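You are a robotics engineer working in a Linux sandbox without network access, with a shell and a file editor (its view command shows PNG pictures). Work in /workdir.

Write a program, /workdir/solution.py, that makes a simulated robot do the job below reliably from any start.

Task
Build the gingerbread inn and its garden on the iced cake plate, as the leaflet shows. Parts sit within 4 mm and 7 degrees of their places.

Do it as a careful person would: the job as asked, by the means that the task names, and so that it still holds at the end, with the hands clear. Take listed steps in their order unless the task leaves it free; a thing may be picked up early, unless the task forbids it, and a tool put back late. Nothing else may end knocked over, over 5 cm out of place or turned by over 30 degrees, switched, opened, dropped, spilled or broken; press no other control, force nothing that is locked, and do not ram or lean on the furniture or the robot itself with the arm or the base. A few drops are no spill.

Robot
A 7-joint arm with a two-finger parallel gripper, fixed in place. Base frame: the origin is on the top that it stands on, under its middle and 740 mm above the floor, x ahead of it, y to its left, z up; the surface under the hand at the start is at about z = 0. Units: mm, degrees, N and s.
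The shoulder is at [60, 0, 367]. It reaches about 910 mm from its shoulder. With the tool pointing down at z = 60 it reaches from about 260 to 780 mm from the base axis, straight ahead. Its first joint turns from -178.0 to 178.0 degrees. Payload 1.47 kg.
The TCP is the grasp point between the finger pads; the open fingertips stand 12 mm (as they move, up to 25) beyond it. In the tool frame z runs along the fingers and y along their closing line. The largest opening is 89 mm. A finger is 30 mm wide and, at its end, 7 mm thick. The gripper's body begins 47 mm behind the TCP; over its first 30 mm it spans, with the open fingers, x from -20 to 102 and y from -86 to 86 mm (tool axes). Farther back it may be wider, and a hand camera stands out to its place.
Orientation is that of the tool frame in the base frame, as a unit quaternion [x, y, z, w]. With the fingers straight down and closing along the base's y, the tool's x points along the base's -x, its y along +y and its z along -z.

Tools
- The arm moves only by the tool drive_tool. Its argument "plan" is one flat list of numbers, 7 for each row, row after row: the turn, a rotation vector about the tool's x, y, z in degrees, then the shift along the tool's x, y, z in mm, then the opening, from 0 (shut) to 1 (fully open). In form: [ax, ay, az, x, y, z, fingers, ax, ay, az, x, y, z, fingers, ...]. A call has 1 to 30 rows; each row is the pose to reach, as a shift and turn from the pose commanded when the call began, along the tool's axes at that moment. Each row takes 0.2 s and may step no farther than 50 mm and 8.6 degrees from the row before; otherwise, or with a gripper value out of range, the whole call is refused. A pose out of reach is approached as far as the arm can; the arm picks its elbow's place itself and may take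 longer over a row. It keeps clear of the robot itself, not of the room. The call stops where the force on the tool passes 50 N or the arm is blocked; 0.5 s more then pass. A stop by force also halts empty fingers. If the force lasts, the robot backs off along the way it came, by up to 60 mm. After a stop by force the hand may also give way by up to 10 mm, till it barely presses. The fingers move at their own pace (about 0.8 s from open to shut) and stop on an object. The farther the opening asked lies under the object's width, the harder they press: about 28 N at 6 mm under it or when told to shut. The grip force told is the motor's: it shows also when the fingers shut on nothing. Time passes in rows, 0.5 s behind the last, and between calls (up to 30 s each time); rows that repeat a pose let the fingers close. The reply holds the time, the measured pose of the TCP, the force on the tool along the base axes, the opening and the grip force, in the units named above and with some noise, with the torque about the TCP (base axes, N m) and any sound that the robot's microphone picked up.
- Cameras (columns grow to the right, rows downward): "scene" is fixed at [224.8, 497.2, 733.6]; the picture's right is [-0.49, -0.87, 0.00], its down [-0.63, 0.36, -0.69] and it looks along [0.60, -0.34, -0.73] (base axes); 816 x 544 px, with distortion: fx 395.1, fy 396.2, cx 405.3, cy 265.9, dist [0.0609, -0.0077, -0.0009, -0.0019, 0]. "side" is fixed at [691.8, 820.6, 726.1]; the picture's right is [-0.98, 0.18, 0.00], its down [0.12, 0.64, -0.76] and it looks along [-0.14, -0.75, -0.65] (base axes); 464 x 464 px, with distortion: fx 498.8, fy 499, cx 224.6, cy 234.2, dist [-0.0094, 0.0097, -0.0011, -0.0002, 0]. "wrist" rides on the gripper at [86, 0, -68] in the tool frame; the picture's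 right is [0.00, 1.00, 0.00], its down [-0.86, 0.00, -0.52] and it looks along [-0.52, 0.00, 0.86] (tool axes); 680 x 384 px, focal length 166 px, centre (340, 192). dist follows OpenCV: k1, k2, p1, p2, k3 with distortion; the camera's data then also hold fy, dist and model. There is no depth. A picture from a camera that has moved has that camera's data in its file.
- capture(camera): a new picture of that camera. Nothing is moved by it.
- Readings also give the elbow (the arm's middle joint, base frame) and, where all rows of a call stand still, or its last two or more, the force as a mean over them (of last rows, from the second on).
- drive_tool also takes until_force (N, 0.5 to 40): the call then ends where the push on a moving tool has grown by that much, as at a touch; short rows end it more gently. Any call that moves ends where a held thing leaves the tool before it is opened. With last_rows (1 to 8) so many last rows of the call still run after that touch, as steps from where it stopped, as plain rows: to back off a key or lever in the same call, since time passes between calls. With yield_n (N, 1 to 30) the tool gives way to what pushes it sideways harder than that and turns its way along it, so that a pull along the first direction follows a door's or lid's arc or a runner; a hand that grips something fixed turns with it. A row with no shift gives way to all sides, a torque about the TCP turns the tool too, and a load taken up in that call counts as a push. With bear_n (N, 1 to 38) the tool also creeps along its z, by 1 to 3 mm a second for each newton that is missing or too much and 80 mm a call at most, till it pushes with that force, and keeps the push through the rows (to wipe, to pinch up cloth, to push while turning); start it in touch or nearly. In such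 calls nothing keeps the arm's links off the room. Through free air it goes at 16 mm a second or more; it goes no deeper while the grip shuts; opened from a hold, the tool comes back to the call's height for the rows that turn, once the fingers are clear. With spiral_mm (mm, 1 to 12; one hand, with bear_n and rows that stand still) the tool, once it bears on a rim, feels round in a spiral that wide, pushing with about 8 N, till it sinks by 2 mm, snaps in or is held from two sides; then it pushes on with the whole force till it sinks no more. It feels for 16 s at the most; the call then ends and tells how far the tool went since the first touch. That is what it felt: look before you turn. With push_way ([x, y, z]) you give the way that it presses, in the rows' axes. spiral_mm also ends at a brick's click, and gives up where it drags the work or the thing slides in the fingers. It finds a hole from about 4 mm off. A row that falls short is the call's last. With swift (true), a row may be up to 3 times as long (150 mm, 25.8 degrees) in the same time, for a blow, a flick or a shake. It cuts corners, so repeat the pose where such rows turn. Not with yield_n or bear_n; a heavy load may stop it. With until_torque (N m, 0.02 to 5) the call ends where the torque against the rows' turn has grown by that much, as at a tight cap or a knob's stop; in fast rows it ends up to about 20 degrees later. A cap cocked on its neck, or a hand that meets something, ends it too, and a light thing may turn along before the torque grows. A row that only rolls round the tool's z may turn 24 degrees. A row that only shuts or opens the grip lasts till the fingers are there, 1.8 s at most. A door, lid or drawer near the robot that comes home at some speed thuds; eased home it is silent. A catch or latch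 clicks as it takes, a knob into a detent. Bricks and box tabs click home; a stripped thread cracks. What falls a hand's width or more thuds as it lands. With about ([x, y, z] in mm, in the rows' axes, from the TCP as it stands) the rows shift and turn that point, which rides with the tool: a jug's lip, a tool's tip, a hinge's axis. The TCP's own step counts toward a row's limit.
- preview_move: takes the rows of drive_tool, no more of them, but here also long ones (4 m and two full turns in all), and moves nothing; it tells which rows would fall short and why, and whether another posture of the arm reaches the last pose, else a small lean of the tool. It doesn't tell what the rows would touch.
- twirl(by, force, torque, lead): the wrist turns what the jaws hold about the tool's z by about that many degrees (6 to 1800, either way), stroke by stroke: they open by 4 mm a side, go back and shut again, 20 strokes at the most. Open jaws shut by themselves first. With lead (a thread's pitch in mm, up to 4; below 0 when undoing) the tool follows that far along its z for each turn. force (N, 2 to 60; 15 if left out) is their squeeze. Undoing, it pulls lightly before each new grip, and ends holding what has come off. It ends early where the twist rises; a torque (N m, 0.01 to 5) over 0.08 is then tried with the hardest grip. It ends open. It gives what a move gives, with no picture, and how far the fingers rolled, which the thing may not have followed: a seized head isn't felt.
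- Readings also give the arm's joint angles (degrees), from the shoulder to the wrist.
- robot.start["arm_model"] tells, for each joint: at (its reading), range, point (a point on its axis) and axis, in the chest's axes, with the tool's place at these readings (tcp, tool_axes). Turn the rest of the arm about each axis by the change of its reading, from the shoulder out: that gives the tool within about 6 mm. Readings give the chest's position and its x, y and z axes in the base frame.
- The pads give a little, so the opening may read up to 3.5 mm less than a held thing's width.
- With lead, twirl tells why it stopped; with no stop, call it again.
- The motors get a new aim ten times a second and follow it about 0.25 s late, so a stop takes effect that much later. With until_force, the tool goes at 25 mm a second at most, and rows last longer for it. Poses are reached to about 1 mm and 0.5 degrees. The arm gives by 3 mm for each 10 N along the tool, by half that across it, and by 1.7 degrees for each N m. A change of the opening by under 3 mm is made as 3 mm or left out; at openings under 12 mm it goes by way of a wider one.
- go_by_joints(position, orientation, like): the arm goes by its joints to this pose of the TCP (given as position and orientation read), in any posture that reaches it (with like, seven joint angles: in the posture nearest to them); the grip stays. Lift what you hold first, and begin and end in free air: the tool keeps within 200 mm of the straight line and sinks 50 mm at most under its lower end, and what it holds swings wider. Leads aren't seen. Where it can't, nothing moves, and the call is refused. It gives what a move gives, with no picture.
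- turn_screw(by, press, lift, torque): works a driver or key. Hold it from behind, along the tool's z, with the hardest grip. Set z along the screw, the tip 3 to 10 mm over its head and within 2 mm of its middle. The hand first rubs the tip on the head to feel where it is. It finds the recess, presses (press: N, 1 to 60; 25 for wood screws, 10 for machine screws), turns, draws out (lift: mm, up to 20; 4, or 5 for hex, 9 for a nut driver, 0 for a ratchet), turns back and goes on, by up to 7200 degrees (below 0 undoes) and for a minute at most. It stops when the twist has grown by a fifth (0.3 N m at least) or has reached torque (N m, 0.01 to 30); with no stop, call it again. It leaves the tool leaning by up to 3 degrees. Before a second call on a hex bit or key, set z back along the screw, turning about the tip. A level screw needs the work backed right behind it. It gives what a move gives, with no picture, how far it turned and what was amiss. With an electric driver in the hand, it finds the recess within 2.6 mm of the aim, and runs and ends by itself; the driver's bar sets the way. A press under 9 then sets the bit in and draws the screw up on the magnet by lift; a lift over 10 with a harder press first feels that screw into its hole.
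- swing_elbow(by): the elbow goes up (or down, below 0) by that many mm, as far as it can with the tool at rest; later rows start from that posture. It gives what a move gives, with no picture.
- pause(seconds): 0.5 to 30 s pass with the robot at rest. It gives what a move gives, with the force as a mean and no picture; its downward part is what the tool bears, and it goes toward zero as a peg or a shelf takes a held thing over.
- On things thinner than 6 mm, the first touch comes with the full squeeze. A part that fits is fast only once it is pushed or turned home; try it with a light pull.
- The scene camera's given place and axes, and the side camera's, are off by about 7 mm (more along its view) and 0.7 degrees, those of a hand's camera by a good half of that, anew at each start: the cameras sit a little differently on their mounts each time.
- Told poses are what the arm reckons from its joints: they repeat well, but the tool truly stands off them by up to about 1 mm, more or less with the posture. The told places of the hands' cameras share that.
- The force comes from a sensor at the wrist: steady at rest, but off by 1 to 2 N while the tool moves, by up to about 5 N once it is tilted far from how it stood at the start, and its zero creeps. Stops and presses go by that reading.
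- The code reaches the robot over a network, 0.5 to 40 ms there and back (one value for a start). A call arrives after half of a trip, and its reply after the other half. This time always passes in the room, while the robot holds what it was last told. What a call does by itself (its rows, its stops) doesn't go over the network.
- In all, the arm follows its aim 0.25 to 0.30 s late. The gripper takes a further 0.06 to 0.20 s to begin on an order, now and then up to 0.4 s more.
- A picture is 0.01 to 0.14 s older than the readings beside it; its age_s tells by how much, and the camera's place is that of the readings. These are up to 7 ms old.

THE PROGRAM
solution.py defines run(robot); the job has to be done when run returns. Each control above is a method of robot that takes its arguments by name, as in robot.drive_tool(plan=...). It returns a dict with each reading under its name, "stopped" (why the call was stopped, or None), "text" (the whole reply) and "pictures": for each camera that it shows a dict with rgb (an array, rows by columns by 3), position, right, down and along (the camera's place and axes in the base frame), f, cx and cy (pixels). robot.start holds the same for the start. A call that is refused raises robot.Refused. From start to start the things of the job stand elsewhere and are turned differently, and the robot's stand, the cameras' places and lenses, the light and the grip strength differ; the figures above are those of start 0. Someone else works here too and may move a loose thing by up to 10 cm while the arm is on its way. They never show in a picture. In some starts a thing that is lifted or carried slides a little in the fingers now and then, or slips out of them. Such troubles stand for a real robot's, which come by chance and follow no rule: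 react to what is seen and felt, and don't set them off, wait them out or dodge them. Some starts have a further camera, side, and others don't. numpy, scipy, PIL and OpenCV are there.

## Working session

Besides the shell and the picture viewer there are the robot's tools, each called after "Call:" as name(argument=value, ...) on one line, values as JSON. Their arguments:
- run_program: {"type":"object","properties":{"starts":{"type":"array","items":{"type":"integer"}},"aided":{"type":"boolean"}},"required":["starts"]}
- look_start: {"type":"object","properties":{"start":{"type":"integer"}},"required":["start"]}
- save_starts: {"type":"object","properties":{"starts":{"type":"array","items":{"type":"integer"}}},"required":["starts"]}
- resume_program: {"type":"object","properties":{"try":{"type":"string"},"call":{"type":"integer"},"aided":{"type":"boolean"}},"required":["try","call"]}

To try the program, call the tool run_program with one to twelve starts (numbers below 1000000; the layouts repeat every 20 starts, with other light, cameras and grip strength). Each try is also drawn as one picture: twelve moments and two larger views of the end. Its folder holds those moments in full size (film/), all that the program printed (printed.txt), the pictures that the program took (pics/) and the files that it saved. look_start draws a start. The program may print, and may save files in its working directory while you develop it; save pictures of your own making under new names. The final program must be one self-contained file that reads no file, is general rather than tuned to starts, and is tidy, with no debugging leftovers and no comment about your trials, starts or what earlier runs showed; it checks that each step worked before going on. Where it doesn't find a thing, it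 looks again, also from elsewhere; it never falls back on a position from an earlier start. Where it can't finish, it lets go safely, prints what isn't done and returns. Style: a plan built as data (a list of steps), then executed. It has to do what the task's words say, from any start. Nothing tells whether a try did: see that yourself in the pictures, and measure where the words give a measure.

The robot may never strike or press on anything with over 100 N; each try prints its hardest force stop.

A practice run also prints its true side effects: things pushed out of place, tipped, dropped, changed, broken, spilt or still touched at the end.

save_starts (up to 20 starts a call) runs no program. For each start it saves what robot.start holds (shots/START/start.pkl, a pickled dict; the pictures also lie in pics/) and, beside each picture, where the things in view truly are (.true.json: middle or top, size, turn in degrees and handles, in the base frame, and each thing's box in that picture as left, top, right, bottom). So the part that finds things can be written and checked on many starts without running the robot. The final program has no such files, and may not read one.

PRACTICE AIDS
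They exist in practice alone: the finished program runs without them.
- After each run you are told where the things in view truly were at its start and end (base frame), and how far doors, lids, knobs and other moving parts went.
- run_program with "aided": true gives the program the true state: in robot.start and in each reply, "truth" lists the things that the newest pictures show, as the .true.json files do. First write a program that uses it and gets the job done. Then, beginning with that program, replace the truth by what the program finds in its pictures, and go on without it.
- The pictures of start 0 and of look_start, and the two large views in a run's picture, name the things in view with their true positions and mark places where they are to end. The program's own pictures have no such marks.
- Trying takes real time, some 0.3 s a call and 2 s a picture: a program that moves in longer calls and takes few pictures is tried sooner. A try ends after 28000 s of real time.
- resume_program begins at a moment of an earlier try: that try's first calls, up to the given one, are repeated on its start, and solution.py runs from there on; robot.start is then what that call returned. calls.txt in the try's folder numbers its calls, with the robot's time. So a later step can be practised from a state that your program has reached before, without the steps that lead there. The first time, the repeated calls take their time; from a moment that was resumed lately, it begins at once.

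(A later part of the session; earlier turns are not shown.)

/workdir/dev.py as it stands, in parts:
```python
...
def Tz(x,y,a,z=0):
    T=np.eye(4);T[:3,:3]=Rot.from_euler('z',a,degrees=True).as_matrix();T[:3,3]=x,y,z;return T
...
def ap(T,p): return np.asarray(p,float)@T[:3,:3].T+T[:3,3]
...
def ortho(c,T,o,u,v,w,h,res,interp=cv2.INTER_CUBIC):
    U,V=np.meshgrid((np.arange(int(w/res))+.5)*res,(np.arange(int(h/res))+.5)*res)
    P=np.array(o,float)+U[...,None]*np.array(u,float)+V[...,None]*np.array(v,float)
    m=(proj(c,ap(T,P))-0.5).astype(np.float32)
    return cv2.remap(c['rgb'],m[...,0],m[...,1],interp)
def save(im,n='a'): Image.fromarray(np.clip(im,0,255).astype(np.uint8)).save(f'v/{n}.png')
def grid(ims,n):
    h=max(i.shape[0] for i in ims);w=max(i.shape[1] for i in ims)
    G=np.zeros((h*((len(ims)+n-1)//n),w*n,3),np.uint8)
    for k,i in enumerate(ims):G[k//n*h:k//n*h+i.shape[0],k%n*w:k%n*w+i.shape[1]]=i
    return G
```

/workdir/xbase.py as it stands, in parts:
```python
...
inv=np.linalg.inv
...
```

Call:
run_program(starts=[8], aided=true)

```text
start 8: the program ran to its end; ended at 134 s after 155 calls; force stops 0; side effects: none; picture: runs/003_start8/film.png
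truly, at the start (base frame, mm): iced cake plate middle [285.0, -408.0, 29.0], turned 2.0 degrees; gingerbread side wall middle [8.0, -530.0, 44.0], turned 2.0 degrees; gingerbread gable middle [3.0, -322.0, 77.0], turned 2.0 degrees; gingerbread roof middle [5.0, -426.0, 62.0], turned 2.0 degrees; split fir biscuit middle [509.0, -361.0, 52.0], turned 2.0 degrees; pointed fir biscuit middle [507.0, -309.0, 60.0], turned 2.0 degrees; gingerbread fence middle [520.0, -413.0, 32.0], turned 2.0 degrees; gingerbread side wall middle [9.0, -582.0, 44.0], turned 2.0 degrees; gingerbread gable middle [4.0, -374.0, 77.0], turned 2.0 degrees; gingerbread roof middle [7.0, -478.0, 62.0], turned 2.0 degrees; split fir biscuit middle [609.0, -358.0, 52.0], turned 2.0 degrees; pointed fir biscuit middle [607.0, -306.0, 60.0], turned 2.0 degrees; gingerbread fence middle [522.0, -465.0, 32.0], turned 2.0 degrees; gingerbread sign middle [621.0, -424.0, 45.0], turned 2.0 degrees; short peppermint stick middle [374.0, -575.0, 44.0], turned 2.0 degrees; short peppermint stick middle [429.0, -574.0, 44.0], turned 2.0 degrees
truly, at the end (base frame, mm): iced cake plate middle [285.0, -408.0, 29.0], turned 2.0 degrees; gingerbread side wall middle [8.0, -530.0, 44.0], turned 2.0 degrees; gingerbread gable middle [3.0, -322.0, 77.0], turned 2.0 degrees; gingerbread roof middle [5.0, -426.0, 62.0], turned 2.0 degrees; split fir biscuit middle [509.0, -361.0, 52.0], turned 2.0 degrees; pointed fir biscuit middle [507.0, -309.0, 60.0], turned 2.0 degrees; gingerbread fence middle [520.0, -413.0, 32.0], turned 2.0 degrees; gingerbread side wall middle [9.0, -582.0, 44.0], turned 2.0 degrees; gingerbread gable middle [4.0, -374.0, 77.0], turned 2.0 degrees; gingerbread roof middle [7.0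, -478.0, 62.0], turned 2.0 degrees; split fir biscuit middle [609.0, -358.0, 52.0], turned 2.0 degrees; pointed fir biscuit middle [607.0, -306.0, 60.0], turned 2.0 degrees; gingerbread fence middle [522.0, -465.0, 32.0], turned 2.0 degrees; gingerbread sign middle [619.0, -429.0, 45.0], turned 2.0 degrees; short peppermint stick middle [374.0, -575.0, 44.0], turned 2.0 degrees; short peppermint stick middle [429.0, -574.0, 44.0], turned 2.0 degrees
 at [-279.55   26.37  192.9 ] err [-0.37 -0.45 -0.9 ] [-0.    0.16  0.06] F [-0.1, 0.0, 0.2] w 88.9 0.2 None [-89.6, -1.3, -8.4, 143.2, -0.3, 37.8, -9.9]
t 110.8 at [  0.48  25.3  192.8 ] err [ 0.7  -0.48 -0.8 ] [0.16 0.33 0.06] F [-0.1, 0.1, 0.1] w 88.9 0.1 None [-73.4, 7.0, 13.8, 133.2, -2.7, 39.8, 30.4]
t 113.0 at [230.36 -50.87  95.  ] err [ 0.64 -0.36 -0.18] [-0.02 -0.06  0.3 ] F [0.1, 0.1, 0.3] w 88.9 0.0 None [-51.5, 48.8, 9.9, 86.4, -16.1, 42.8, 54.7]
t 114.2 at [230.06   9.08 125.7 ] err [ 0.75 -0.06 -0.87] [-0.02  0.11  0.3 ] F [0.2, -0.2, 0.3] w 88.9 0.1 None [-48.7, 38.2, 10.2, 99.4, -15.6, 40.4, 59.2]
t 115.4 at [230.1   59.01 136.2 ] err [ 0.86 -0.1  -1.37] [-0.02  0.11  0.3 ] F [0.1, 0.0, 0.2] w 88.9 0.1 None [-45.6, 31.9, 10.5, 108.0, -15.4, 38.2, 63.4]
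t 116.9 at [320.65  58.85 135.5 ] err [ 0.96 -0.65 -0.66] [-0.02 -0.06  0.3 ] F [0.1, 0.2, 0.2] w 88.9 0.0 None [-39.4, 44.7, 11.2, 86.0, -16.3, 48.2, 67.5]
t 118.3 at [320.19 -11.68  94.9 ] err [ 1.43 -0.19 -0.01] [-0.01  0.11  0.13] F [0.0, -0.1, 0.3] w 88.9 0.0 None [-42.0, 57.1, 9.5, 70.7, -15.5, 50.4, 60.7]
t 119.9 at [ 279.84 -121.14   75.9 ] err [ 0.98  0.16 -1.06] [-0.18  0.11  0.21] F [-0.1, 0.1, 0.3] w 88.9 0.0 None [-48.0, 73.0, 8.1, 44.2, -13.0, 59.8, 48.6]
t 122.8 at [ -0.19  26.02 262.4 ] err [-0.02  0.19 -0.4 ] [0.08 0.08 0.06] F [0.0, 0.0, 0.2] w 88.9 0.0 None [-72.0, -0.7, 12.3, 129.0, 0.2, 51.5, 28.1]
t 124.3 at [  0.69  25.39 262.4 ] err [ 0.61 -0.69 -0.4 ] [ 0.08  0.08 -0.11] F [0.1, 0.1, 0.4] w 70.7 0.0 None [-72.0, -0.5, 12.4, 128.8, 0.2, 51.5, 28.2]
t 125.9 at [  0.69  25.39 262.3 ] err [ 0.61 -0.69 -0.3 ] [ 0.08  0.08 -0.11] F [0.0, 0.2, 0.4] w 52.8 0.1 None [-72.0, -0.5, 12.4, 128.8, 0.2, 51.5, 28.2]
t 127.4 at [  0.69  25.39 262.3 ] err [ 0.61 -0.69 -0.3 ] [ 0.08  0.08 -0.11] F [-0.1, 0.0, 0.5] w 39.9 0.1 None [-72.0, -0.5, 12.4, 128.8, 0.2, 51.5, 28.2]
t 128.8 at [  0.69  25.39 262.2 ] err [ 0.61 -0.69 -0.2 ] [ 0.08  0.08 -0.11] F [0.0, 0.0, 0.4] w 27.0 0.0 None [-72.0, -0.5, 12.4, 128.8, 0.2, 51.5, 28.2]
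t 130.5 at [  0.69  25.39 262.2 ] err [ 0.61 -0.69 -0.2 ] [ 0.08  0.08 -0.11] F [0.2, 0.1, 0.5] w 17.9 0.1 None [-72.0, -0.5, 12.4, 128.8, 0.2, 51.5, 28.2]
t 131.9 at [  0.69  25.39 262.2 ] err [ 0.61 -0.69 -0.2 ] [ 0.08  0.08 -0.11] F [0.2, 0.0, 0.3] w 9.5 0.1 None [-72.0, -0.5, 12.4, 128.8, 0.2, 51.5, 28.2]
t 133.6 at [  0.69  25.39 262.1 ] err [ 0.61 -0.69 -0.1 ] [ 0.08  0.08 -0.11] F [-0.1, 0.0, 0.4] w 0.0 17.6 None [-72.0, -0.5, 12.4, 128.8, 0.2, 51.5, 28.2]
```

```bash
cd /workdir && grep -v "^t " runs/003_start8/printed.txt | head -30; cat > t.py <<'E'
from dev import *
L=pickle.load(open('runs/003_start8/log.pkl','rb'));T=L[0]['P']
cs=[l['pictures']['wrist'] for l in L if l['name']=='leaf']
ims=[cv2.resize(cs[i]['rgb'][::-1,::-1][120:],None,fx=1.45,fy=1.45,interpolation=cv2.INTER_CUBIC) for i in (0,2,7,5,8,10)]
save(grid(ims,2))
E
python3 t.py
```

```text
t: 47.0
position: [515.4, -563.6, 113.8]
orientation: [-0.018, 1.0, 0.0, 0.0]
contact_force: [0.0, 0.0, 0.1]
moment: [0.0, -0.02, 0.0]
grip_width: 88.9
gripper_force: 0.0
joint angles: [-50.4, 81.3, -3.7, 21.2, 3.7, 77.5, 126.1]
elbow: [246.8, -230.9, 359.2]
out of reach, approached as far as the arm can: row 3 (row 3: the arm is stretched; short by 7.0 mm and 0.0 degrees)
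joints allow a turn about the tool's z of: [50.0, -310.0]
chest position: [-0.0, 0.1, 367.0]
chest axes: [[1.0, -0.0001, 0.0], [0.0001, 1.0, 0.0], [0.0, 0.0, 1.0]]
t: 103.7
position: [12.2, -611.8, 106.6]
orientation: [0.702, -0.678, -0.156, -0.151]
contact_force: [0.0, -0.2, -0.8]
moment: [0.09, -0.04, -0.01]
grip_width: 88.9
gripper_force: 0.1
joint angles: [-92.6, 80.8, -4.6, 21.9, 1.9, 102.3, -6.4]
elbow: [42.1, -296.9, 362.0]
out of reach, approached as far as the arm can: row 2 (row 2: the arm is stretched; short by 25.0 mm and 5.0 degrees)
joints allow a turn about the tool's z of: [180.0, -170.0]
chest position: [-0.0, 0.1, 367.0]
chest axes: [[1.0, 0.0, 0.0], [0.0, 1.0, 0.0], [0.0, 0.0, 1.0]]
```

View /workdir/v/a.png

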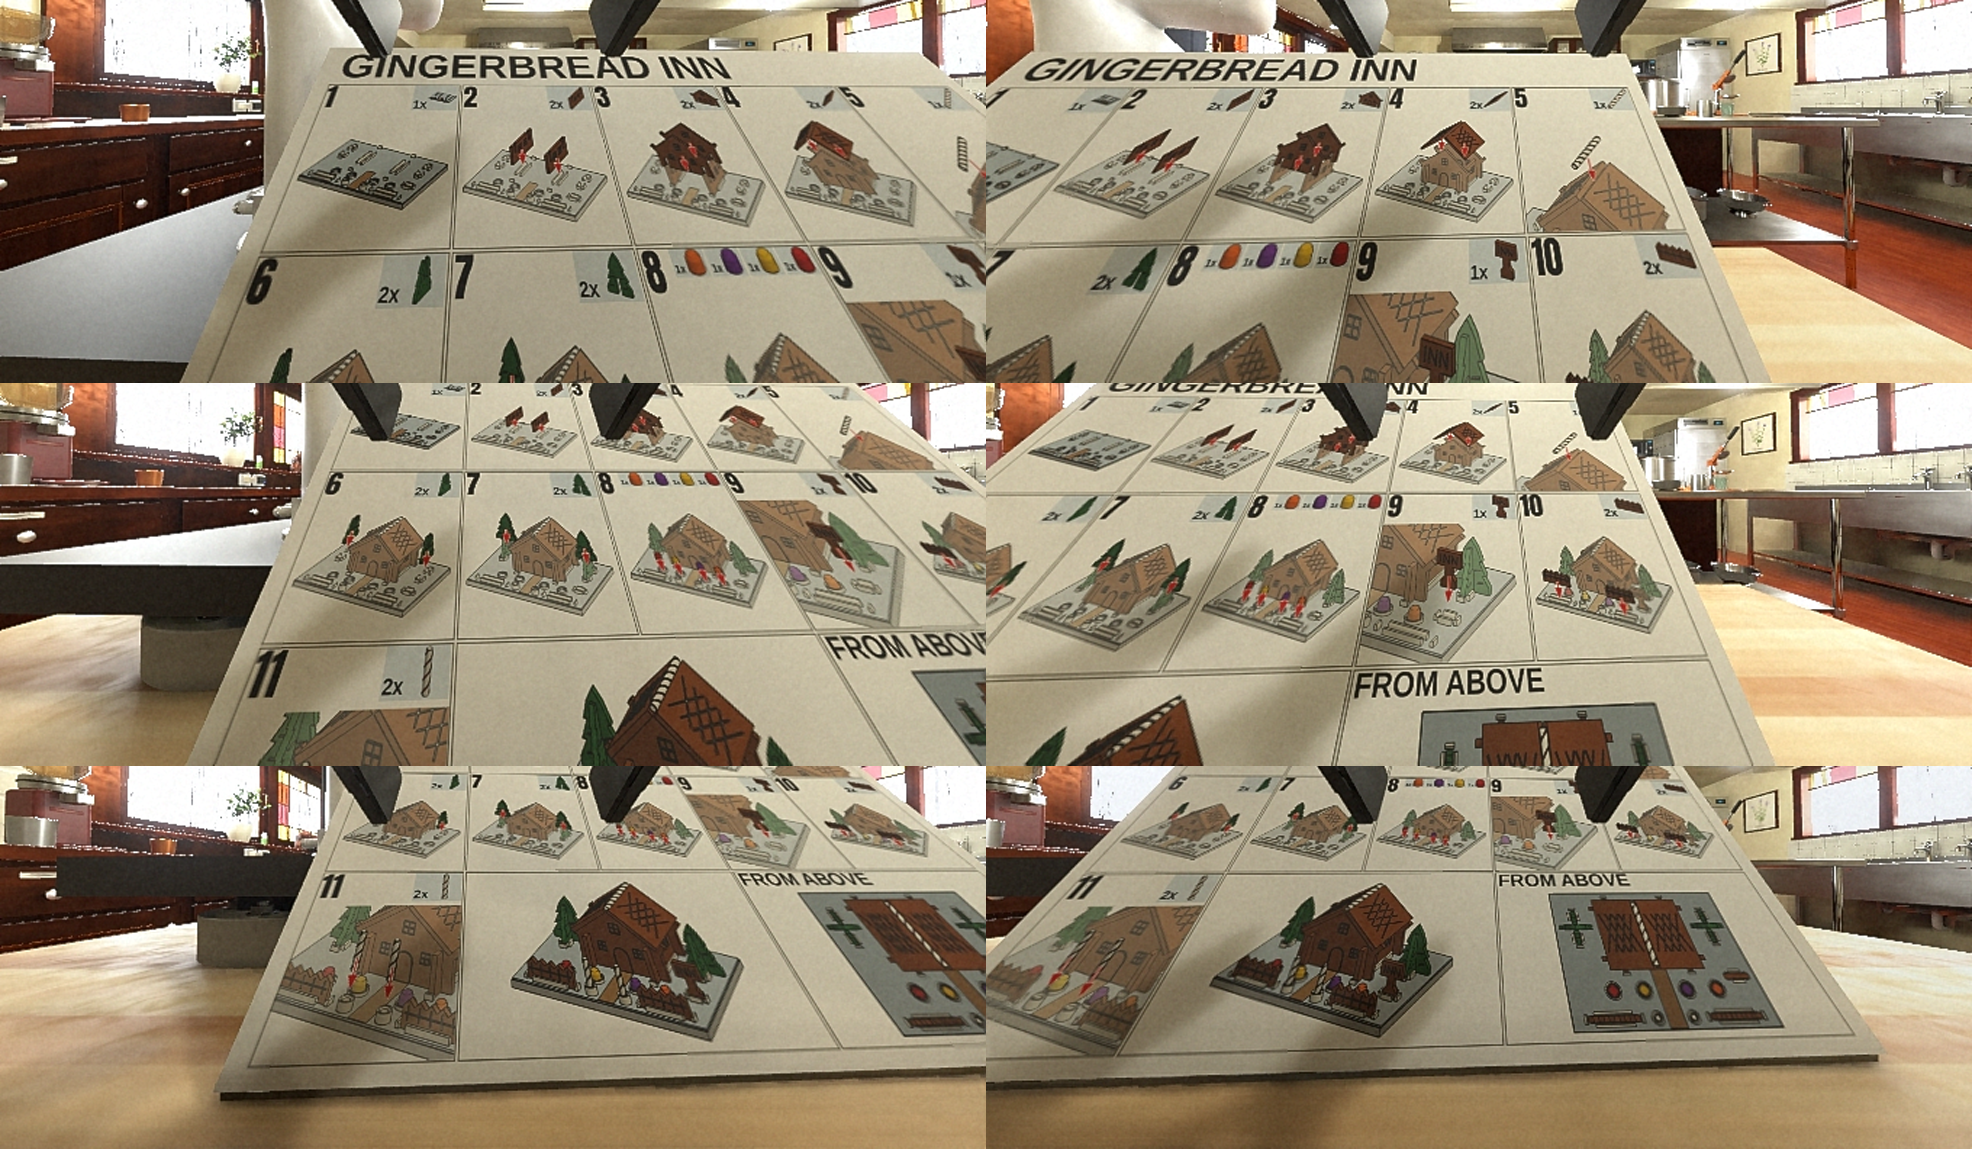

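```bash
cd /workdir && cat > t.py <<'E'
from dev import *
L=pickle.load(open('runs/003_start8/log.pkl','rb'));T=L[0]['P']
cs=[l['pictures']['wrist'] for l in L if l['name']=='leaf']
def o(i,x,s,w,h,res): return ortho(cs[i],T,(x,156+.5*s,4+.866*s),(1,0,0),(0,-.5,-.866),w,h,res)
save(grid([o(1,-50,265,250,90,.14),o(10,-20,100,280,90,.157)],1))
E
python3 t.py
```

```text
(no output)
```

View /workdir/v/a.png

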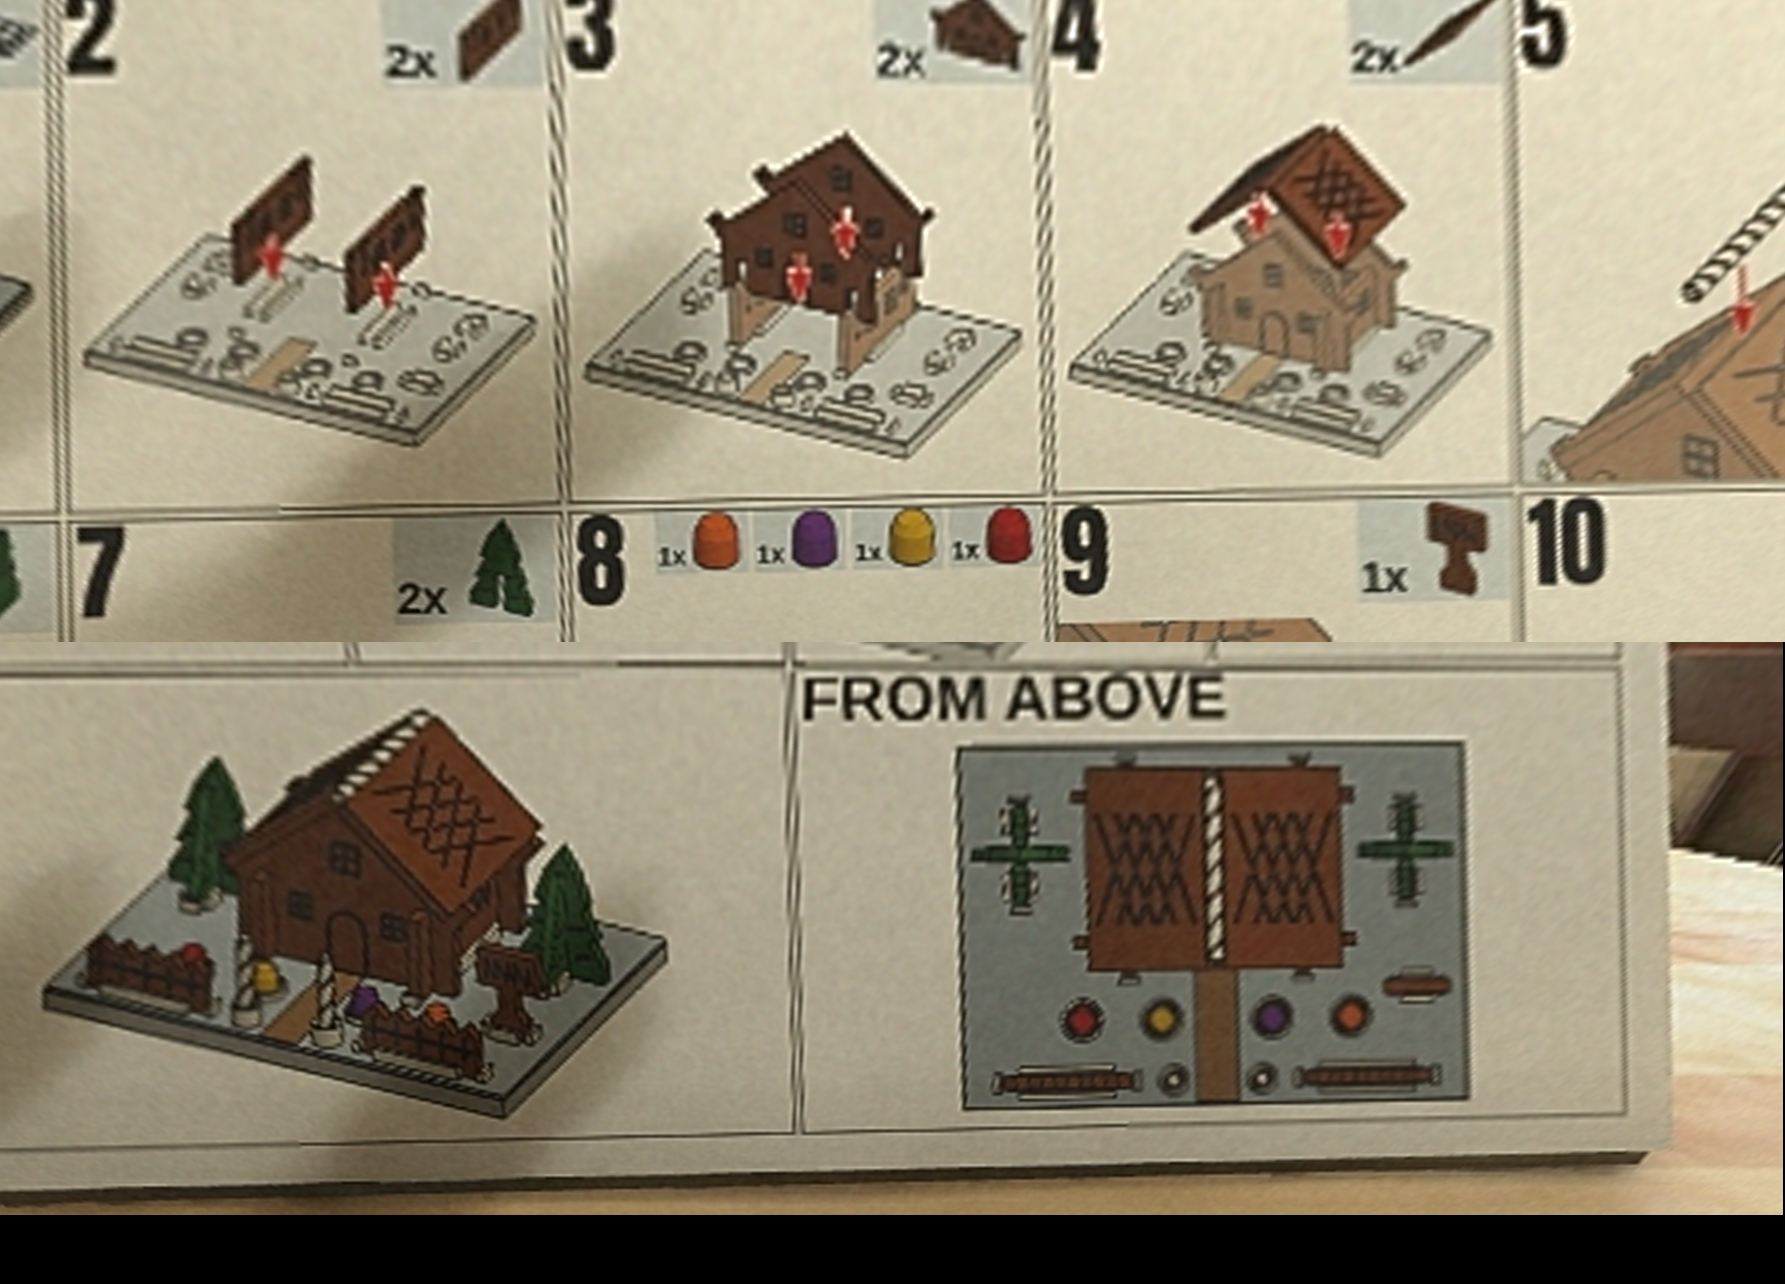

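```bash
cd /workdir && cat > ba.py <<'E'
# feature based bundle adjustment, only for measuring the kit offline
from dev import *
from scipy.optimize import least_squares
from scipy.sparse import lil_matrix
import sys
run=sys.argv[1]
L=[l for l in pickle.load(open(f'runs/{run}/log.pkl','rb')) if l['name']!='finger'];T=L[0]['P'];Ti=np.linalg.inv(T)
cs=[l['pictures']['wrist'] for l in L]
Rs=np.array([np.array([c['right'],c['down'],c['along']])@T[:3,:3] for c in cs]);Rs=Rot.from_matrix(Rs).as_matrix();ps=np.array([ap(Ti,c['position']) for c in cs])
f=cs[0]['f'];C=np.array([339.5,191.5])
st=np.array([c['rgb'].mean(2) for c in cs]);mask=np.ones((384,680),np.uint8);mask[315:]=0
mask[cv2.dilate((np.percentile(st,90,axis=0)<70).astype(np.uint8),np.ones((9,9)))>0]=0
sift=cv2.SIFT_create(contrastThreshold=.01,enable_precise_upscale=True)
K=[sift.detectAndCompute(cv2.cvtColor(c['rgb'],cv2.COLOR_RGB2GRAY),mask) for c in cs]
bf=cv2.BFMatcher();M=[]
def ray(i,u): d=np.c_[(u-C)/f,np.ones(len(u))]@Rs[i];return d/np.linalg.norm(d,axis=1)[:,None]
for i in range(len(cs)):
  for j in range(i):
    b=np.linalg.norm(ps[i]-ps[j])
    if b>260 or b<20: continue
    m=[a for a,b in bf.knnMatch(K[i][1],K[j][1],k=2) if a.distance<.7*b.distance]
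    if not m: continue
    u=np.array([K[i][0][a.queryIdx].pt for a in m]);v=np.array([K[j][0][a.trainIdx].pt for a in m])
    d,e=ray(i,u),ray(j,v);n=np.cross(d,e);w=ps[j]-ps[i];nn=(n*n).sum(1)
    s=(np.cross(w,e)*n).sum(1)/nn;t=(np.cross(w,d)*n).sum(1)/nn;gap=abs(n@w)/np.sqrt(nn)
    ok=(s>50)&(t>50)&(s<500)&(t<500)&(gap<4+.015*s)
    M+=[(i,j,*a,*b) for a,b in zip(u[ok],v[ok])]
M=np.array(M);print(len(M));I=M[:,0].astype(int);J=M[:,1].astype(int);N=len(cs)
def cams(x):
    D=Rot.from_rotvec(np.radians(x[:3]+x[8:].reshape(N,6)[:,:3])).as_matrix()
    return D.transpose(0,2,1)@Rs, ps+np.einsum('nji,nj->ni',Rs,x[3:6]+x[8:].reshape(N,6)[:,3:])
def res(x):
    R,p=cams(x);ff=f*(1+x[6]/100)
    def rr(i,u):
        q=(u-C)/ff;q=q*(1+x[7]/100*(q*q).sum(1))[:,None]
        d=np.c_[q,np.ones(len(u))];return np.einsum('nji,nj->ni',R[i],d)
    d,e=rr(I,M[:,2:4]),rr(J,M[:,4:6]);w=p[J]-p[I]
    l1=np.einsum('nij,nj->ni',R[I],np.cross(w,e));l2=np.einsum('nij,nj->ni',R[J],np.cross(w,d))
    r=(np.cross(w,e)*d).sum(1)/np.sqrt((l1[:,:2]**2).sum(1)+(l2[:,:2]**2).sum(1))*f
    r=r/np.sqrt(1+(r/.5)**2)**.999
    return np.r_[r/.25,x[:6]/[.5,.5,.5,4,4,4],x[6:8]/1,(x[8:].reshape(N,6)/[.06,.06,.06,.4,.4,.4]).ravel()]
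x=np.zeros(8+6*N);S=lil_matrix((len(M)+len(x),len(x)));S[:len(M),:8]=1
for k in range(6):S[np.arange(len(M)),8+6*I+k]=1;S[np.arange(len(M)),8+6*J+k]=1
for k in range(len(x)):S[len(M)+k,k]=1
r=least_squares(res,x,jac_sparsity=S,max_nfev=40,x_scale='jac');x=r.x
print(x[:8],np.median(abs(r.fun[:len(M)]))*.25,x[8:].reshape(N,6).std(0))
R,p=cams(x);out=[]
for i,c in enumerate(cs): out.append(dict(rgb=c['rgb'],position=p[i],right=R[i,0],down=R[i,1],along=R[i,2],f=f*(1+x[6]/100),cx=340.,cy=192.,name=L[i]['name']))
pickle.dump(out,open(f'cal_{run}.pkl','wb'))
E
time python3 ba.py 003_start8; python3 ba.py 002_start3
```

```text
7160
[ 0.41 -0.01  0.34  1.95  0.75  4.05  0.08  0.02] 0.1981003518800219 [0.03 0.04 0.04 0.33 0.24 0.34]
3600
[ 0.04 -0.06 -0.21 -0.48  1.65 -0.24  0.93 -0.04] 0.13311161753591189 [0.02 0.04 0.03 0.16 0.15 0.24]
real	0m27.464s
user	0m41.212s
sys	0m1.171s
```

```bash
cd /workdir && cat >> dev.py <<'E'
def og(c,o,u,v,w,h,res,step=10,T=np.eye(4),gain=1.):
    im=np.clip(ortho(c,T,o,u,v,w,h,res)*float(gain),0,255).astype(np.uint8)
    iu=int(np.argmax(np.abs(u)));iv=int(np.argmax(np.abs(v)))
    for a in range(int(np.ceil(min(o[iu],o[iu]+w*u[iu])/step))*step,int(max(o[iu],o[iu]+w*u[iu]))+1,step):
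        X=int(round((a-o[iu])/u[iu]/res-.5))
        cv2.putText(im,str(a),(X-10,11),0,.38,(255,255,0),1)
        for b in range(int(np.ceil(min(o[iv],o[iv]+h*v[iv])/step))*step,int(max(o[iv],o[iv]+h*v[iv]))+1,step):
            Y=int(round((b-o[iv])/v[iv]/res-.5));cv2.drawMarker(im,(X,Y),(0,255,255),cv2.MARKER_CROSS,5,1)
            if X<step/res: cv2.putText(im,str(b),(0,Y+4),0,.38,(255,255,0),1)
    return im
E
cat > t.py <<'E'
from dev import *
C=pickle.load(open('cal_003_start8.pkl','rb'))
for i,c in enumerate(C): print(i,c['name'],c['position'].round(),end=' | ')
save(grid([np.clip(C[i]['rgb'][::-1,::-1]*1.3,0,255) for i in (14,22,23,28,31,32,33,36,53,55,59,60)],3))
E
python3 t.py
```

```text
0 leaf [-41. 166. 225.] | 1 leaf [ 60. 164. 225.] | 2 leaf [160. 161. 225.] | 3 leaf [259. 159. 224.] | 4 leaf [258. 123. 163.] | 5 leaf [158. 126. 165.] | 6 leaf [ 58. 121. 151.] | 7 leaf [-41. 123. 151.] | 8 leaf [-41.  86.  86.] | 9 leaf [29. 85. 86.] | 10 leaf [94. 83. 86.] | 11 leaf [ 94. 128. 164.] | 12 leaf [239. 124. 164.] | 13 plate0 [-128.   52.  162.] | 14 plate0 [-57.  52. 147.] | 15 plate0 [ 43.  52. 147.] | 16 plate0 [ 42. -18. 147.] | 17 plate0 [ 42. -88. 147.] | 18 plate0 [-58. -88. 147.] | 19 plate0 [-128.  -88.  162.] | 20 plate0 [-128.  -18.  162.] | 21 right0 [143.  92. 207.] | 22 right0 [143.  42. 207.] | 23 right0 [142. -18. 207.] | 24 right0 [142. -69. 207.] | 25 right0 [ 142. -161.  179.] | 26 left0 [-397. -137.  246.] | 27 left0 [-397.  -87.  247.] | 28 left0 [-397.  -32.  247.] | 29 left0 [-397.   18.  247.] | 30 left0 [-396.   70.  247.] | 31 left180 [-64.  68. 128.] | 32 left180 [-63.  13. 128.] | 33 left180 [-63. -37. 127.] | 34 left180 [-63. -91. 127.] | 35 left180 [ -63. -142.  127.] | 36 left180 [-193. -140.  246.] | 37 left180 [-192.  -91.  246.]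 | 38 left180 [-192.  -36.  247.] | 39 left180 [-192.   15.  247.] | 40 left180 [-191.   68.  246.] | 41 plate180 [127.  49. 162.] | 42 plate180 [ 47.  48. 162.] | 43 plate180 [ 47. -61. 162.] | 44 plate180 [128. -61. 161.] | 45 plate90 [-122. -106.  131.] | 46 plate90 [ -42. -106.  132.] | 47 plate90 [  40. -106.  131.] | 48 plate90 [ 118. -107.  131.] | 49 plate90 [ 118. -197.  171.] | 50 plate90 [  59. -197.  172.] | 51 plate90 [  -1. -197.  171.] | 52 plate90 [ -62. -196.  171.] | 53 plate90 [-122. -196.  171.] | 54 wall [-281. -297.  131.] | 55 wall [-281. -227.  229.] | 56 wall [-281. -137.  228.] | 57 wall [-281.  -56.  258.] | 58 right90 [ 228. -127.  167.] | 59 right90 [228. -68. 198.] | 60 right90 [228. -18. 208.] | 61 right90 [319. -18. 208.] | 62 right90 [318. -89. 167.] | 63 right90 [ 279. -198.  148.] | 
```

View /workdir/v/a.png

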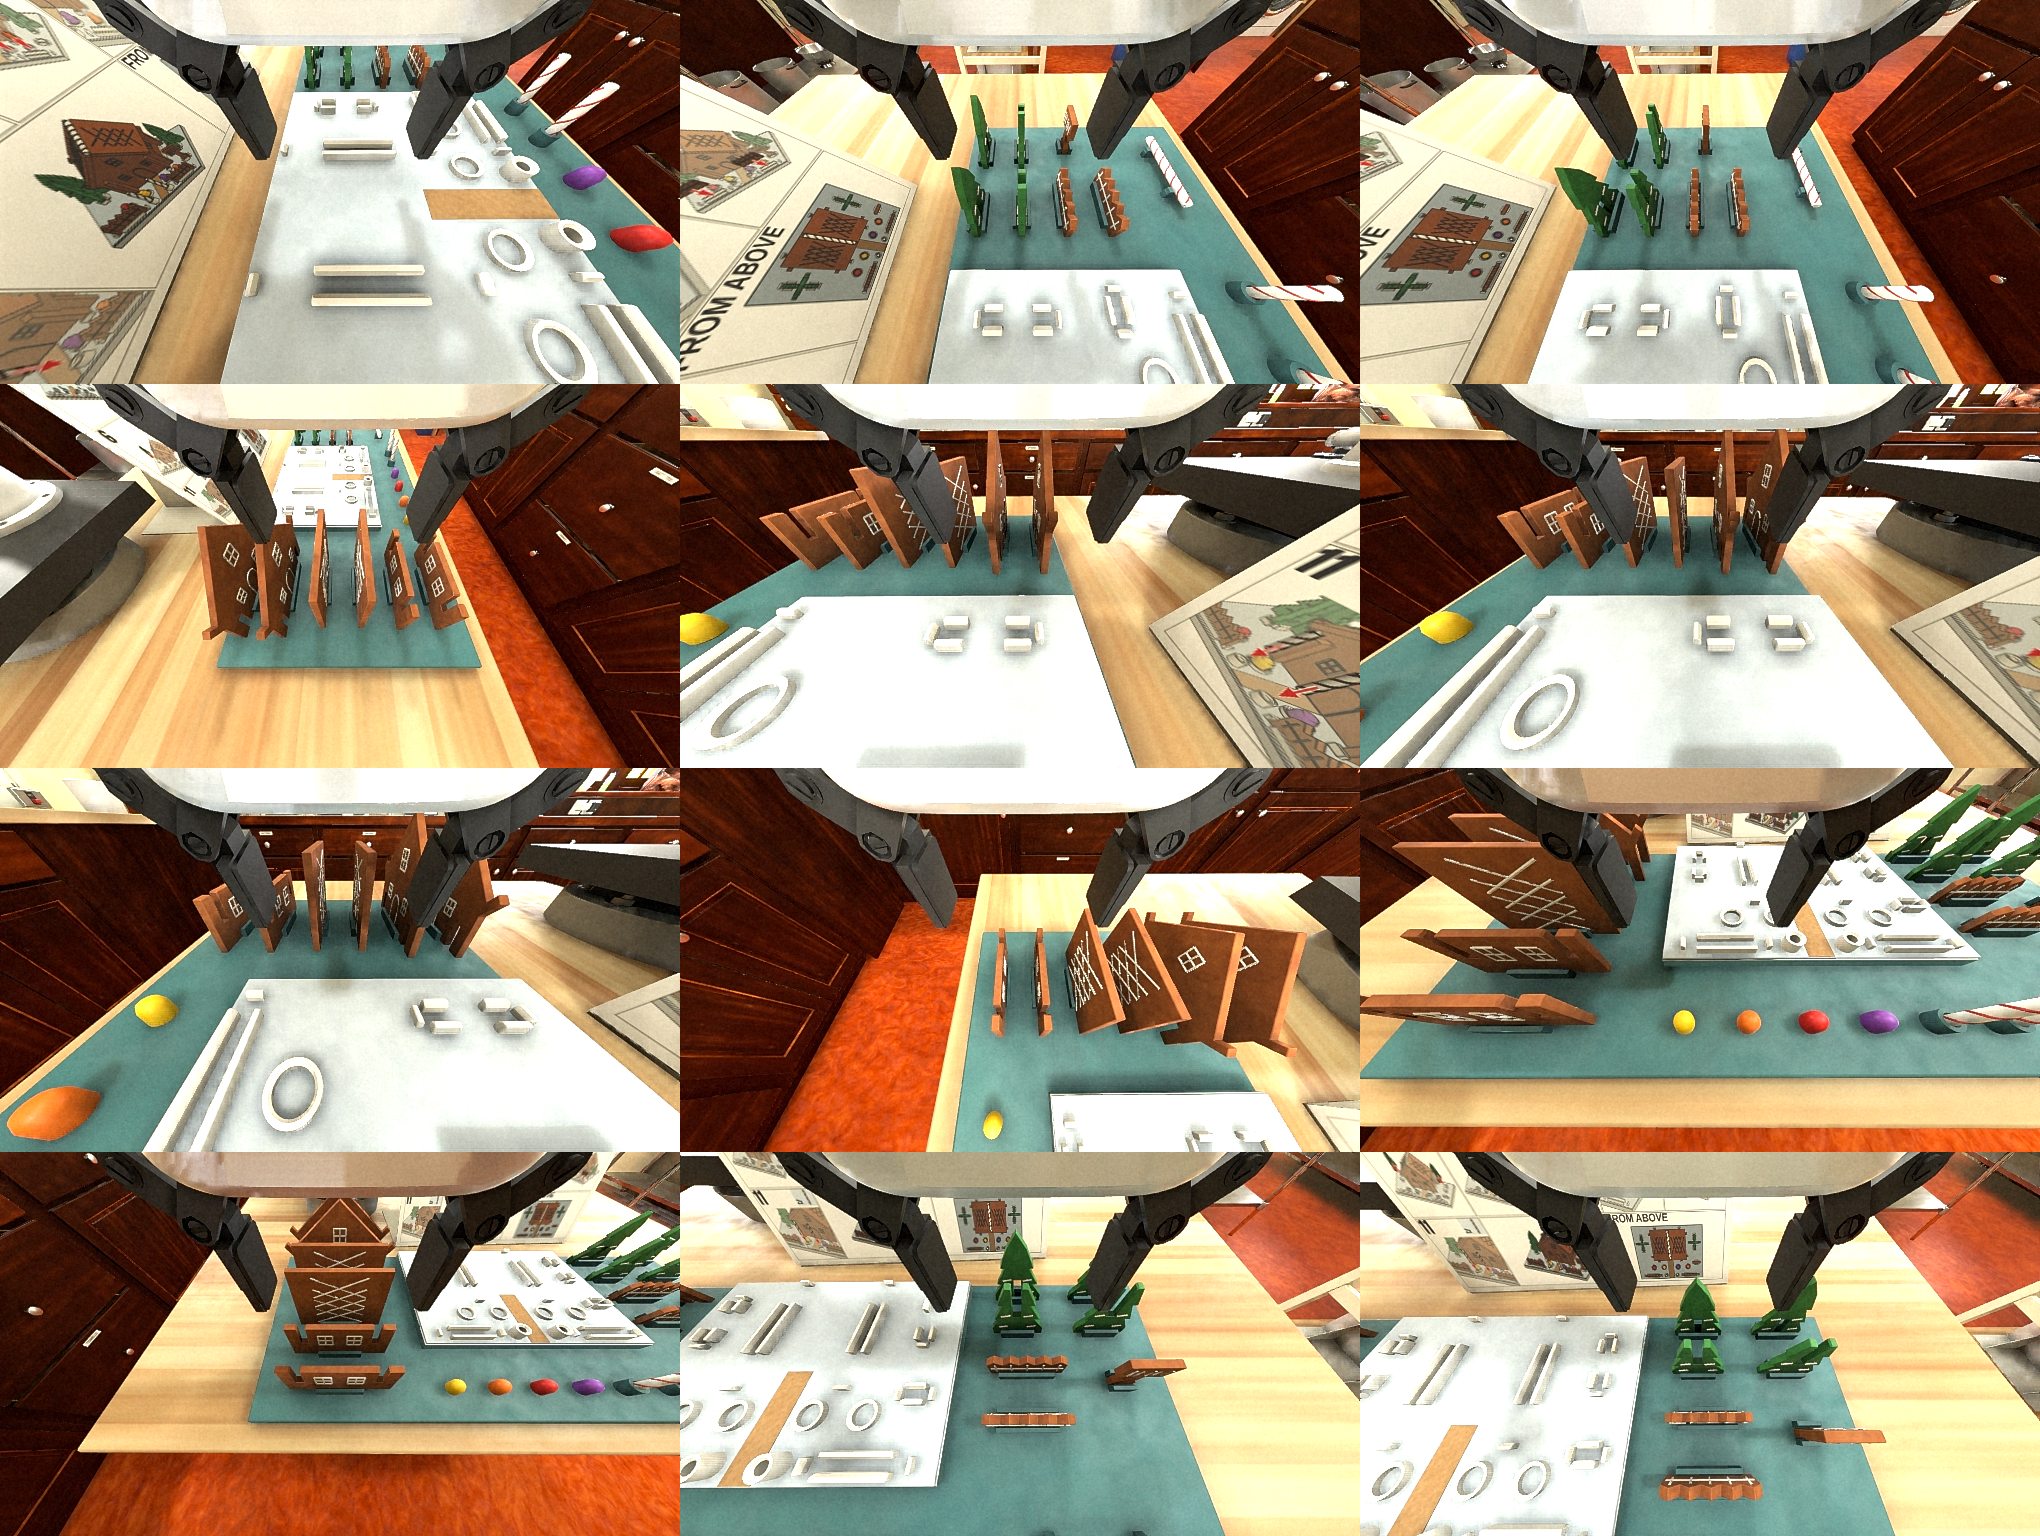

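```bash
cd /workdir && cat > t.py <<'E'
from dev import *
from scipy.optimize import least_squares
C=pickle.load(open('cal_003_start8.pkl','rb'))
# edge positions of plate on assumed planes, from several views
def edge(c,o,u,v,z):
    im=ortho(c,np.eye(4),(o[0],o[1],z),u,v,24,20,.1).astype(float)[...,0].mean(0)
    g=np.abs(np.gradient(cv2.GaussianBlur(im[None],(0,0),2)[0]));return (g.argmax()+.5)*.1
for z in (24,26,28):
    print(z,'right',[round(148+edge(C[i],(148,40),(1,0,0),(0,1,0),z),1) for i in (15,16,17,22,23,24,41,48,59,44)])
    print(z,'left',[round(-148-edge(C[i],(-148,-50),(-1,0,0),(0,1,0),z),1) for i in (31,32,33,34,43,45,46,19,20)])
    print(z,'pathR',[round(3+edge(C[i],(3,-55),(1,0,0),(0,1,0),z),1) for i in (14,13,46,47,42,44,51,20)])
    print(z,'back',[round(100+edge(C[i],(-30,100),(0,1,0),(1,0,0),z),1) for i in (13,14,42,41,46,47)])
    print(z,'back',[round(100+edge(C[i],(120,100),(0,1,0),(1,0,0),z),1) for i in (21,22,23,41,48,59)])
    print(z,'back',[round(100+edge(C[i],(-140,100),(0,1,0),(1,0,0),z),1) for i in (31,32,33,13)])
E
python3 t.py | sed 's/np.float64//g'
```

```text
24 right [(165.0), (151.6), (165.6), (160.4), (160.6), (160.2), (161.2), (162.2), (159.8), (161.0)]
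24 left [(-164.4), (-164.6), (-164.4), (-164.8), (-169.8), (-161.0), (-166.0), (-160.0), (-159.8)]
24 pathR [(17.6), (3.6), (16.8), (11.8), (11.8), (7.0), (14.2), (20.4)]
24 back [(113.4), (113.6), (113.4), (113.2), (123.2), (122.8)]
24 back [(110.8), (112.2), (114.0), (112.6), (122.4), (123.2)]
24 back [(114.2), (117.2), (120.8), (114.0)]
26 right [(163.0), (149.8), (163.6), (160.2), (160.6), (160.0), (160.6), (161.4), (160.6), (160.4)]
26 left [(-162.6), (-162.6), (-162.6), (-163.0), (-166.6), (-160.2), (-163.6), (-159.6), (-159.4)]
26 pathR [(16.2), (6.2), (15.8), (12.2), (12.2), (8.9), (14.0), (18.4)]
26 back [(112.4), (112.6), (112.6), (112.2), (119.0), (118.4)]
26 back [(110.6), (111.4), (112.4), (111.8), (118.0), (122.0)]
26 back [(113.4), (115.2), (117.8), (113.2)]
28 right [(161.0), (148.4), (161.6), (160.0), (160.4), (159.8), (160.2), (160.4), (161.4), (160.0)]
28 left [(-160.6), (-160.6), (-160.6), (-161.0), (-163.6), (-159.6), (-161.4), (-159.2), (-159.0)]
28 pathR [(15.0), (4.2), (14.8), (12.8), (12.8), (10.6), (13.8), (16.2)]
28 back [(111.6), (111.6), (111.6), (111.4), (114.8), (114.2)]
28 back [(110.4), (110.6), (111.0), (110.8), (113.8), (122.8)]
28 back [(112.6), (113.2), (114.8), (112.2)]
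```

```bash
cd /workdir && cat >> dev.py <<'E'
def cal():
    C=pickle.load(open('cal_003_start8.pkl','rb'));Ti=np.linalg.inv(Tz(0.3,-.9,-.35))
    for c in C:
        c['position']=ap(Ti,c['position'])
        for k in('right','down','along'):c[k]=Ti[:3,:3]@c[k]
    return C
E
cat > t.py <<'E'
from dev import *
C=cal()
r=.2
def face(i,x0,y,w,h,z0=10): return og(C[i],(x0,y,z0+h),(1,0,0),(0,0,-1),w,h,r,gain=1.4)
a=grid([face(54,-380,-169.5,200,140),face(36,-380,38.5,200,140),face(28,-380,38.5,200,140),face(33,-380,38.5,200,140)],2)
save(a)
E
python3 t.py
```

```text
(no output)
```

View /workdir/v/a.png

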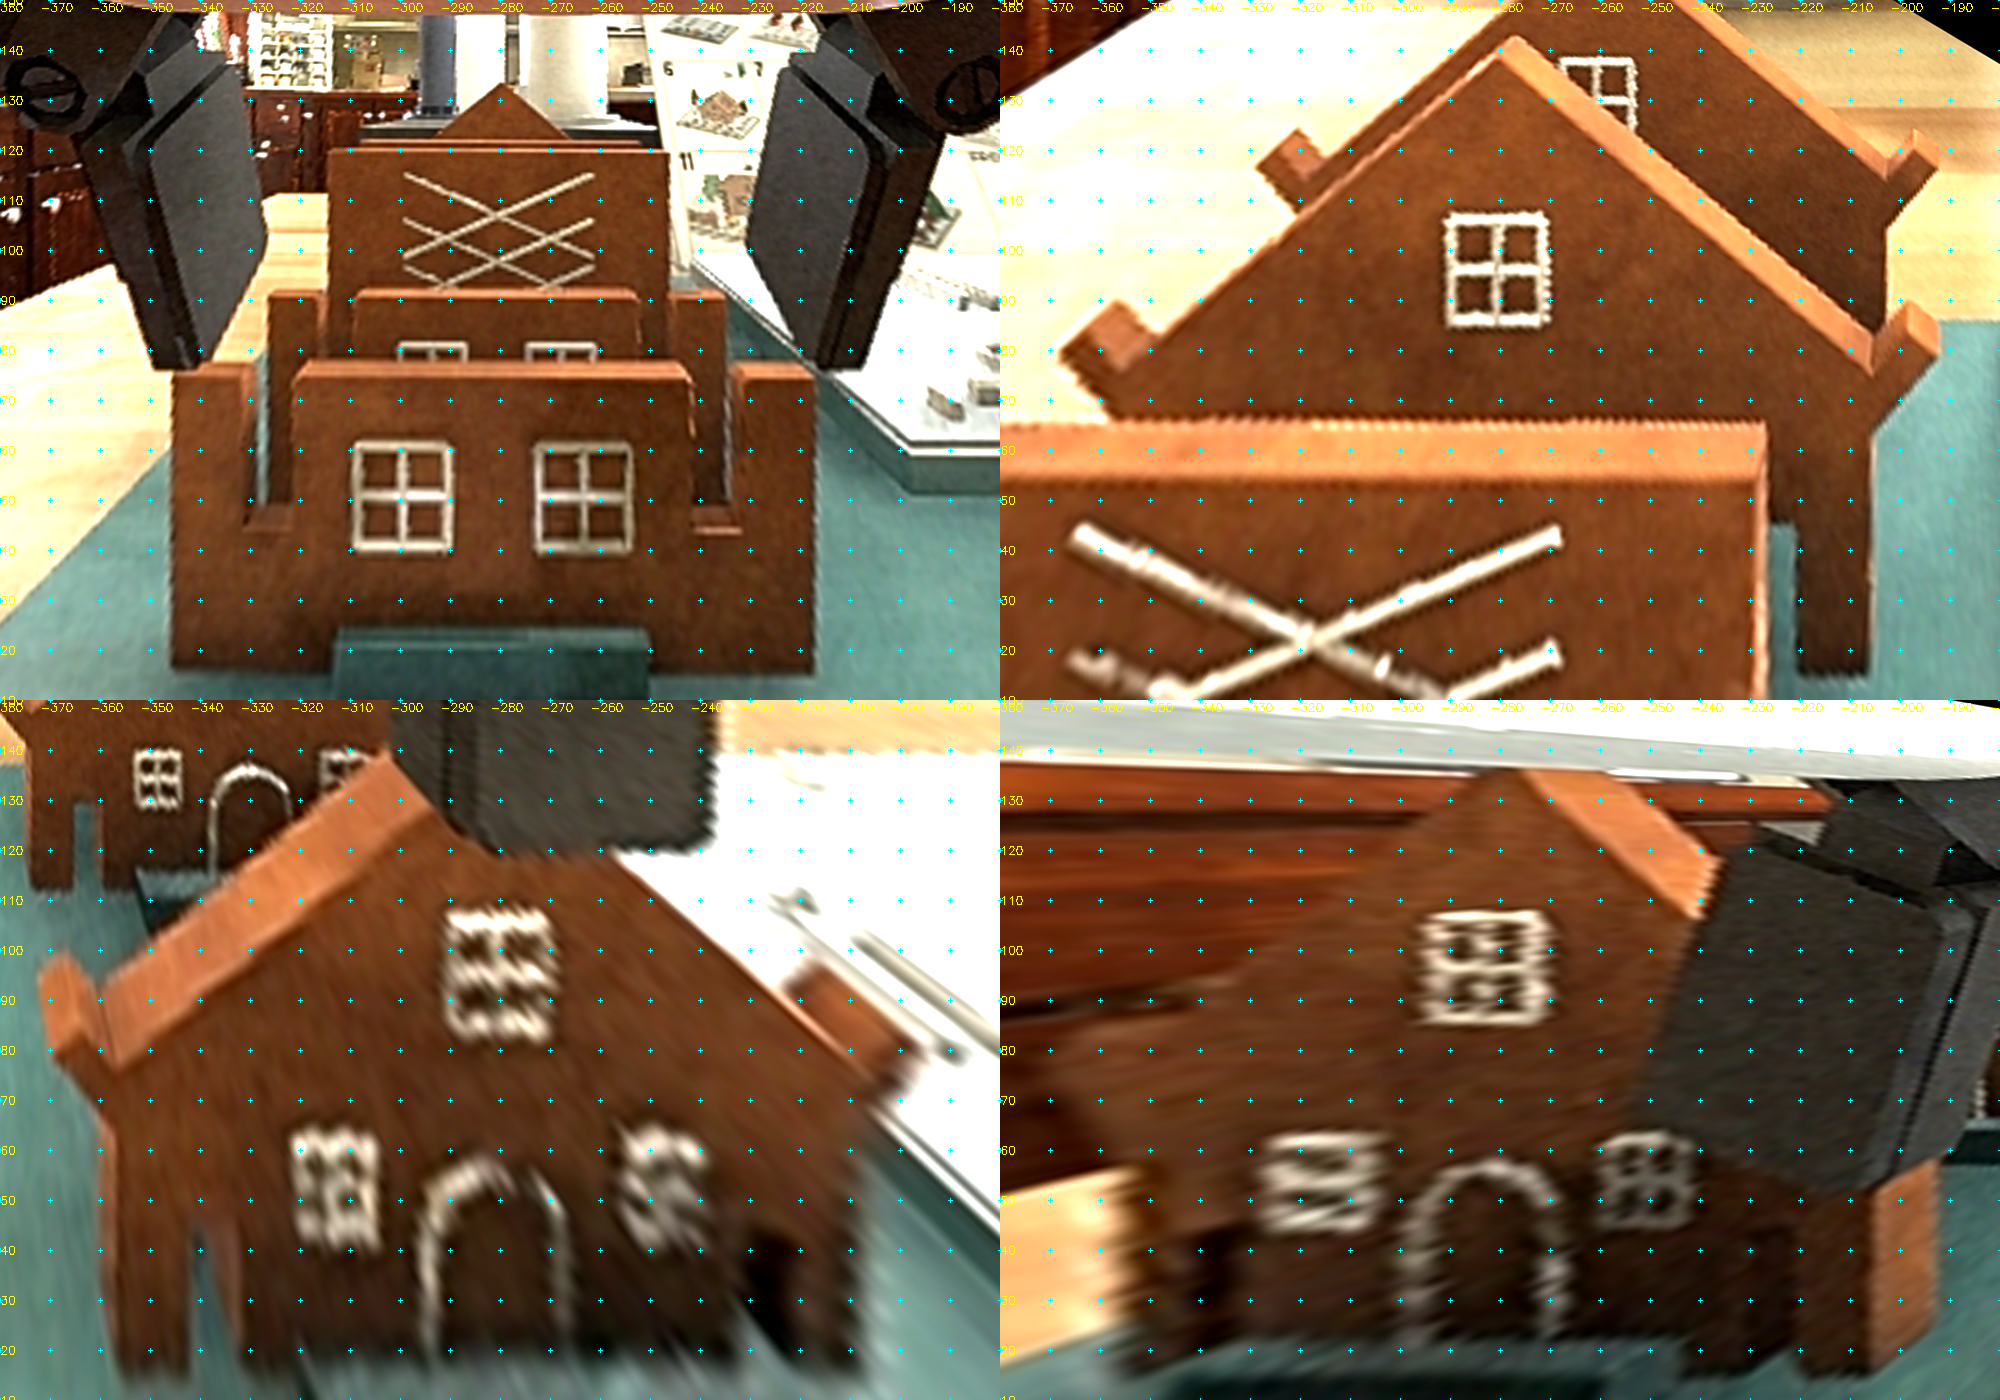

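```bash
cd /workdir && cat > t.py <<'E'
from dev import *
C=cal()
r=.2
def face(i,x0,y,w,h,z0=10): return og(C[i],(x0,y,z0+h),(1,0,0),(0,0,-1),w,h,r,gain=1.5)
a=grid([face(58,176,35,100,100),face(59,176,87,100,100),face(62,176,87,100,100),face(62,276,35,100,100),
face(63,186,-68.5,100,100),face(63,285,-31,100,100),face(54,-160,-171,100,100),face(48,65,-171,100,100),
face(48,276,87,100,100),face(48,176,35,100,100),face(47,176,87,100,100),face(49,176,87,100,100)],4)
save(a)
E
python3 t.py
```

```text
(no output)
```

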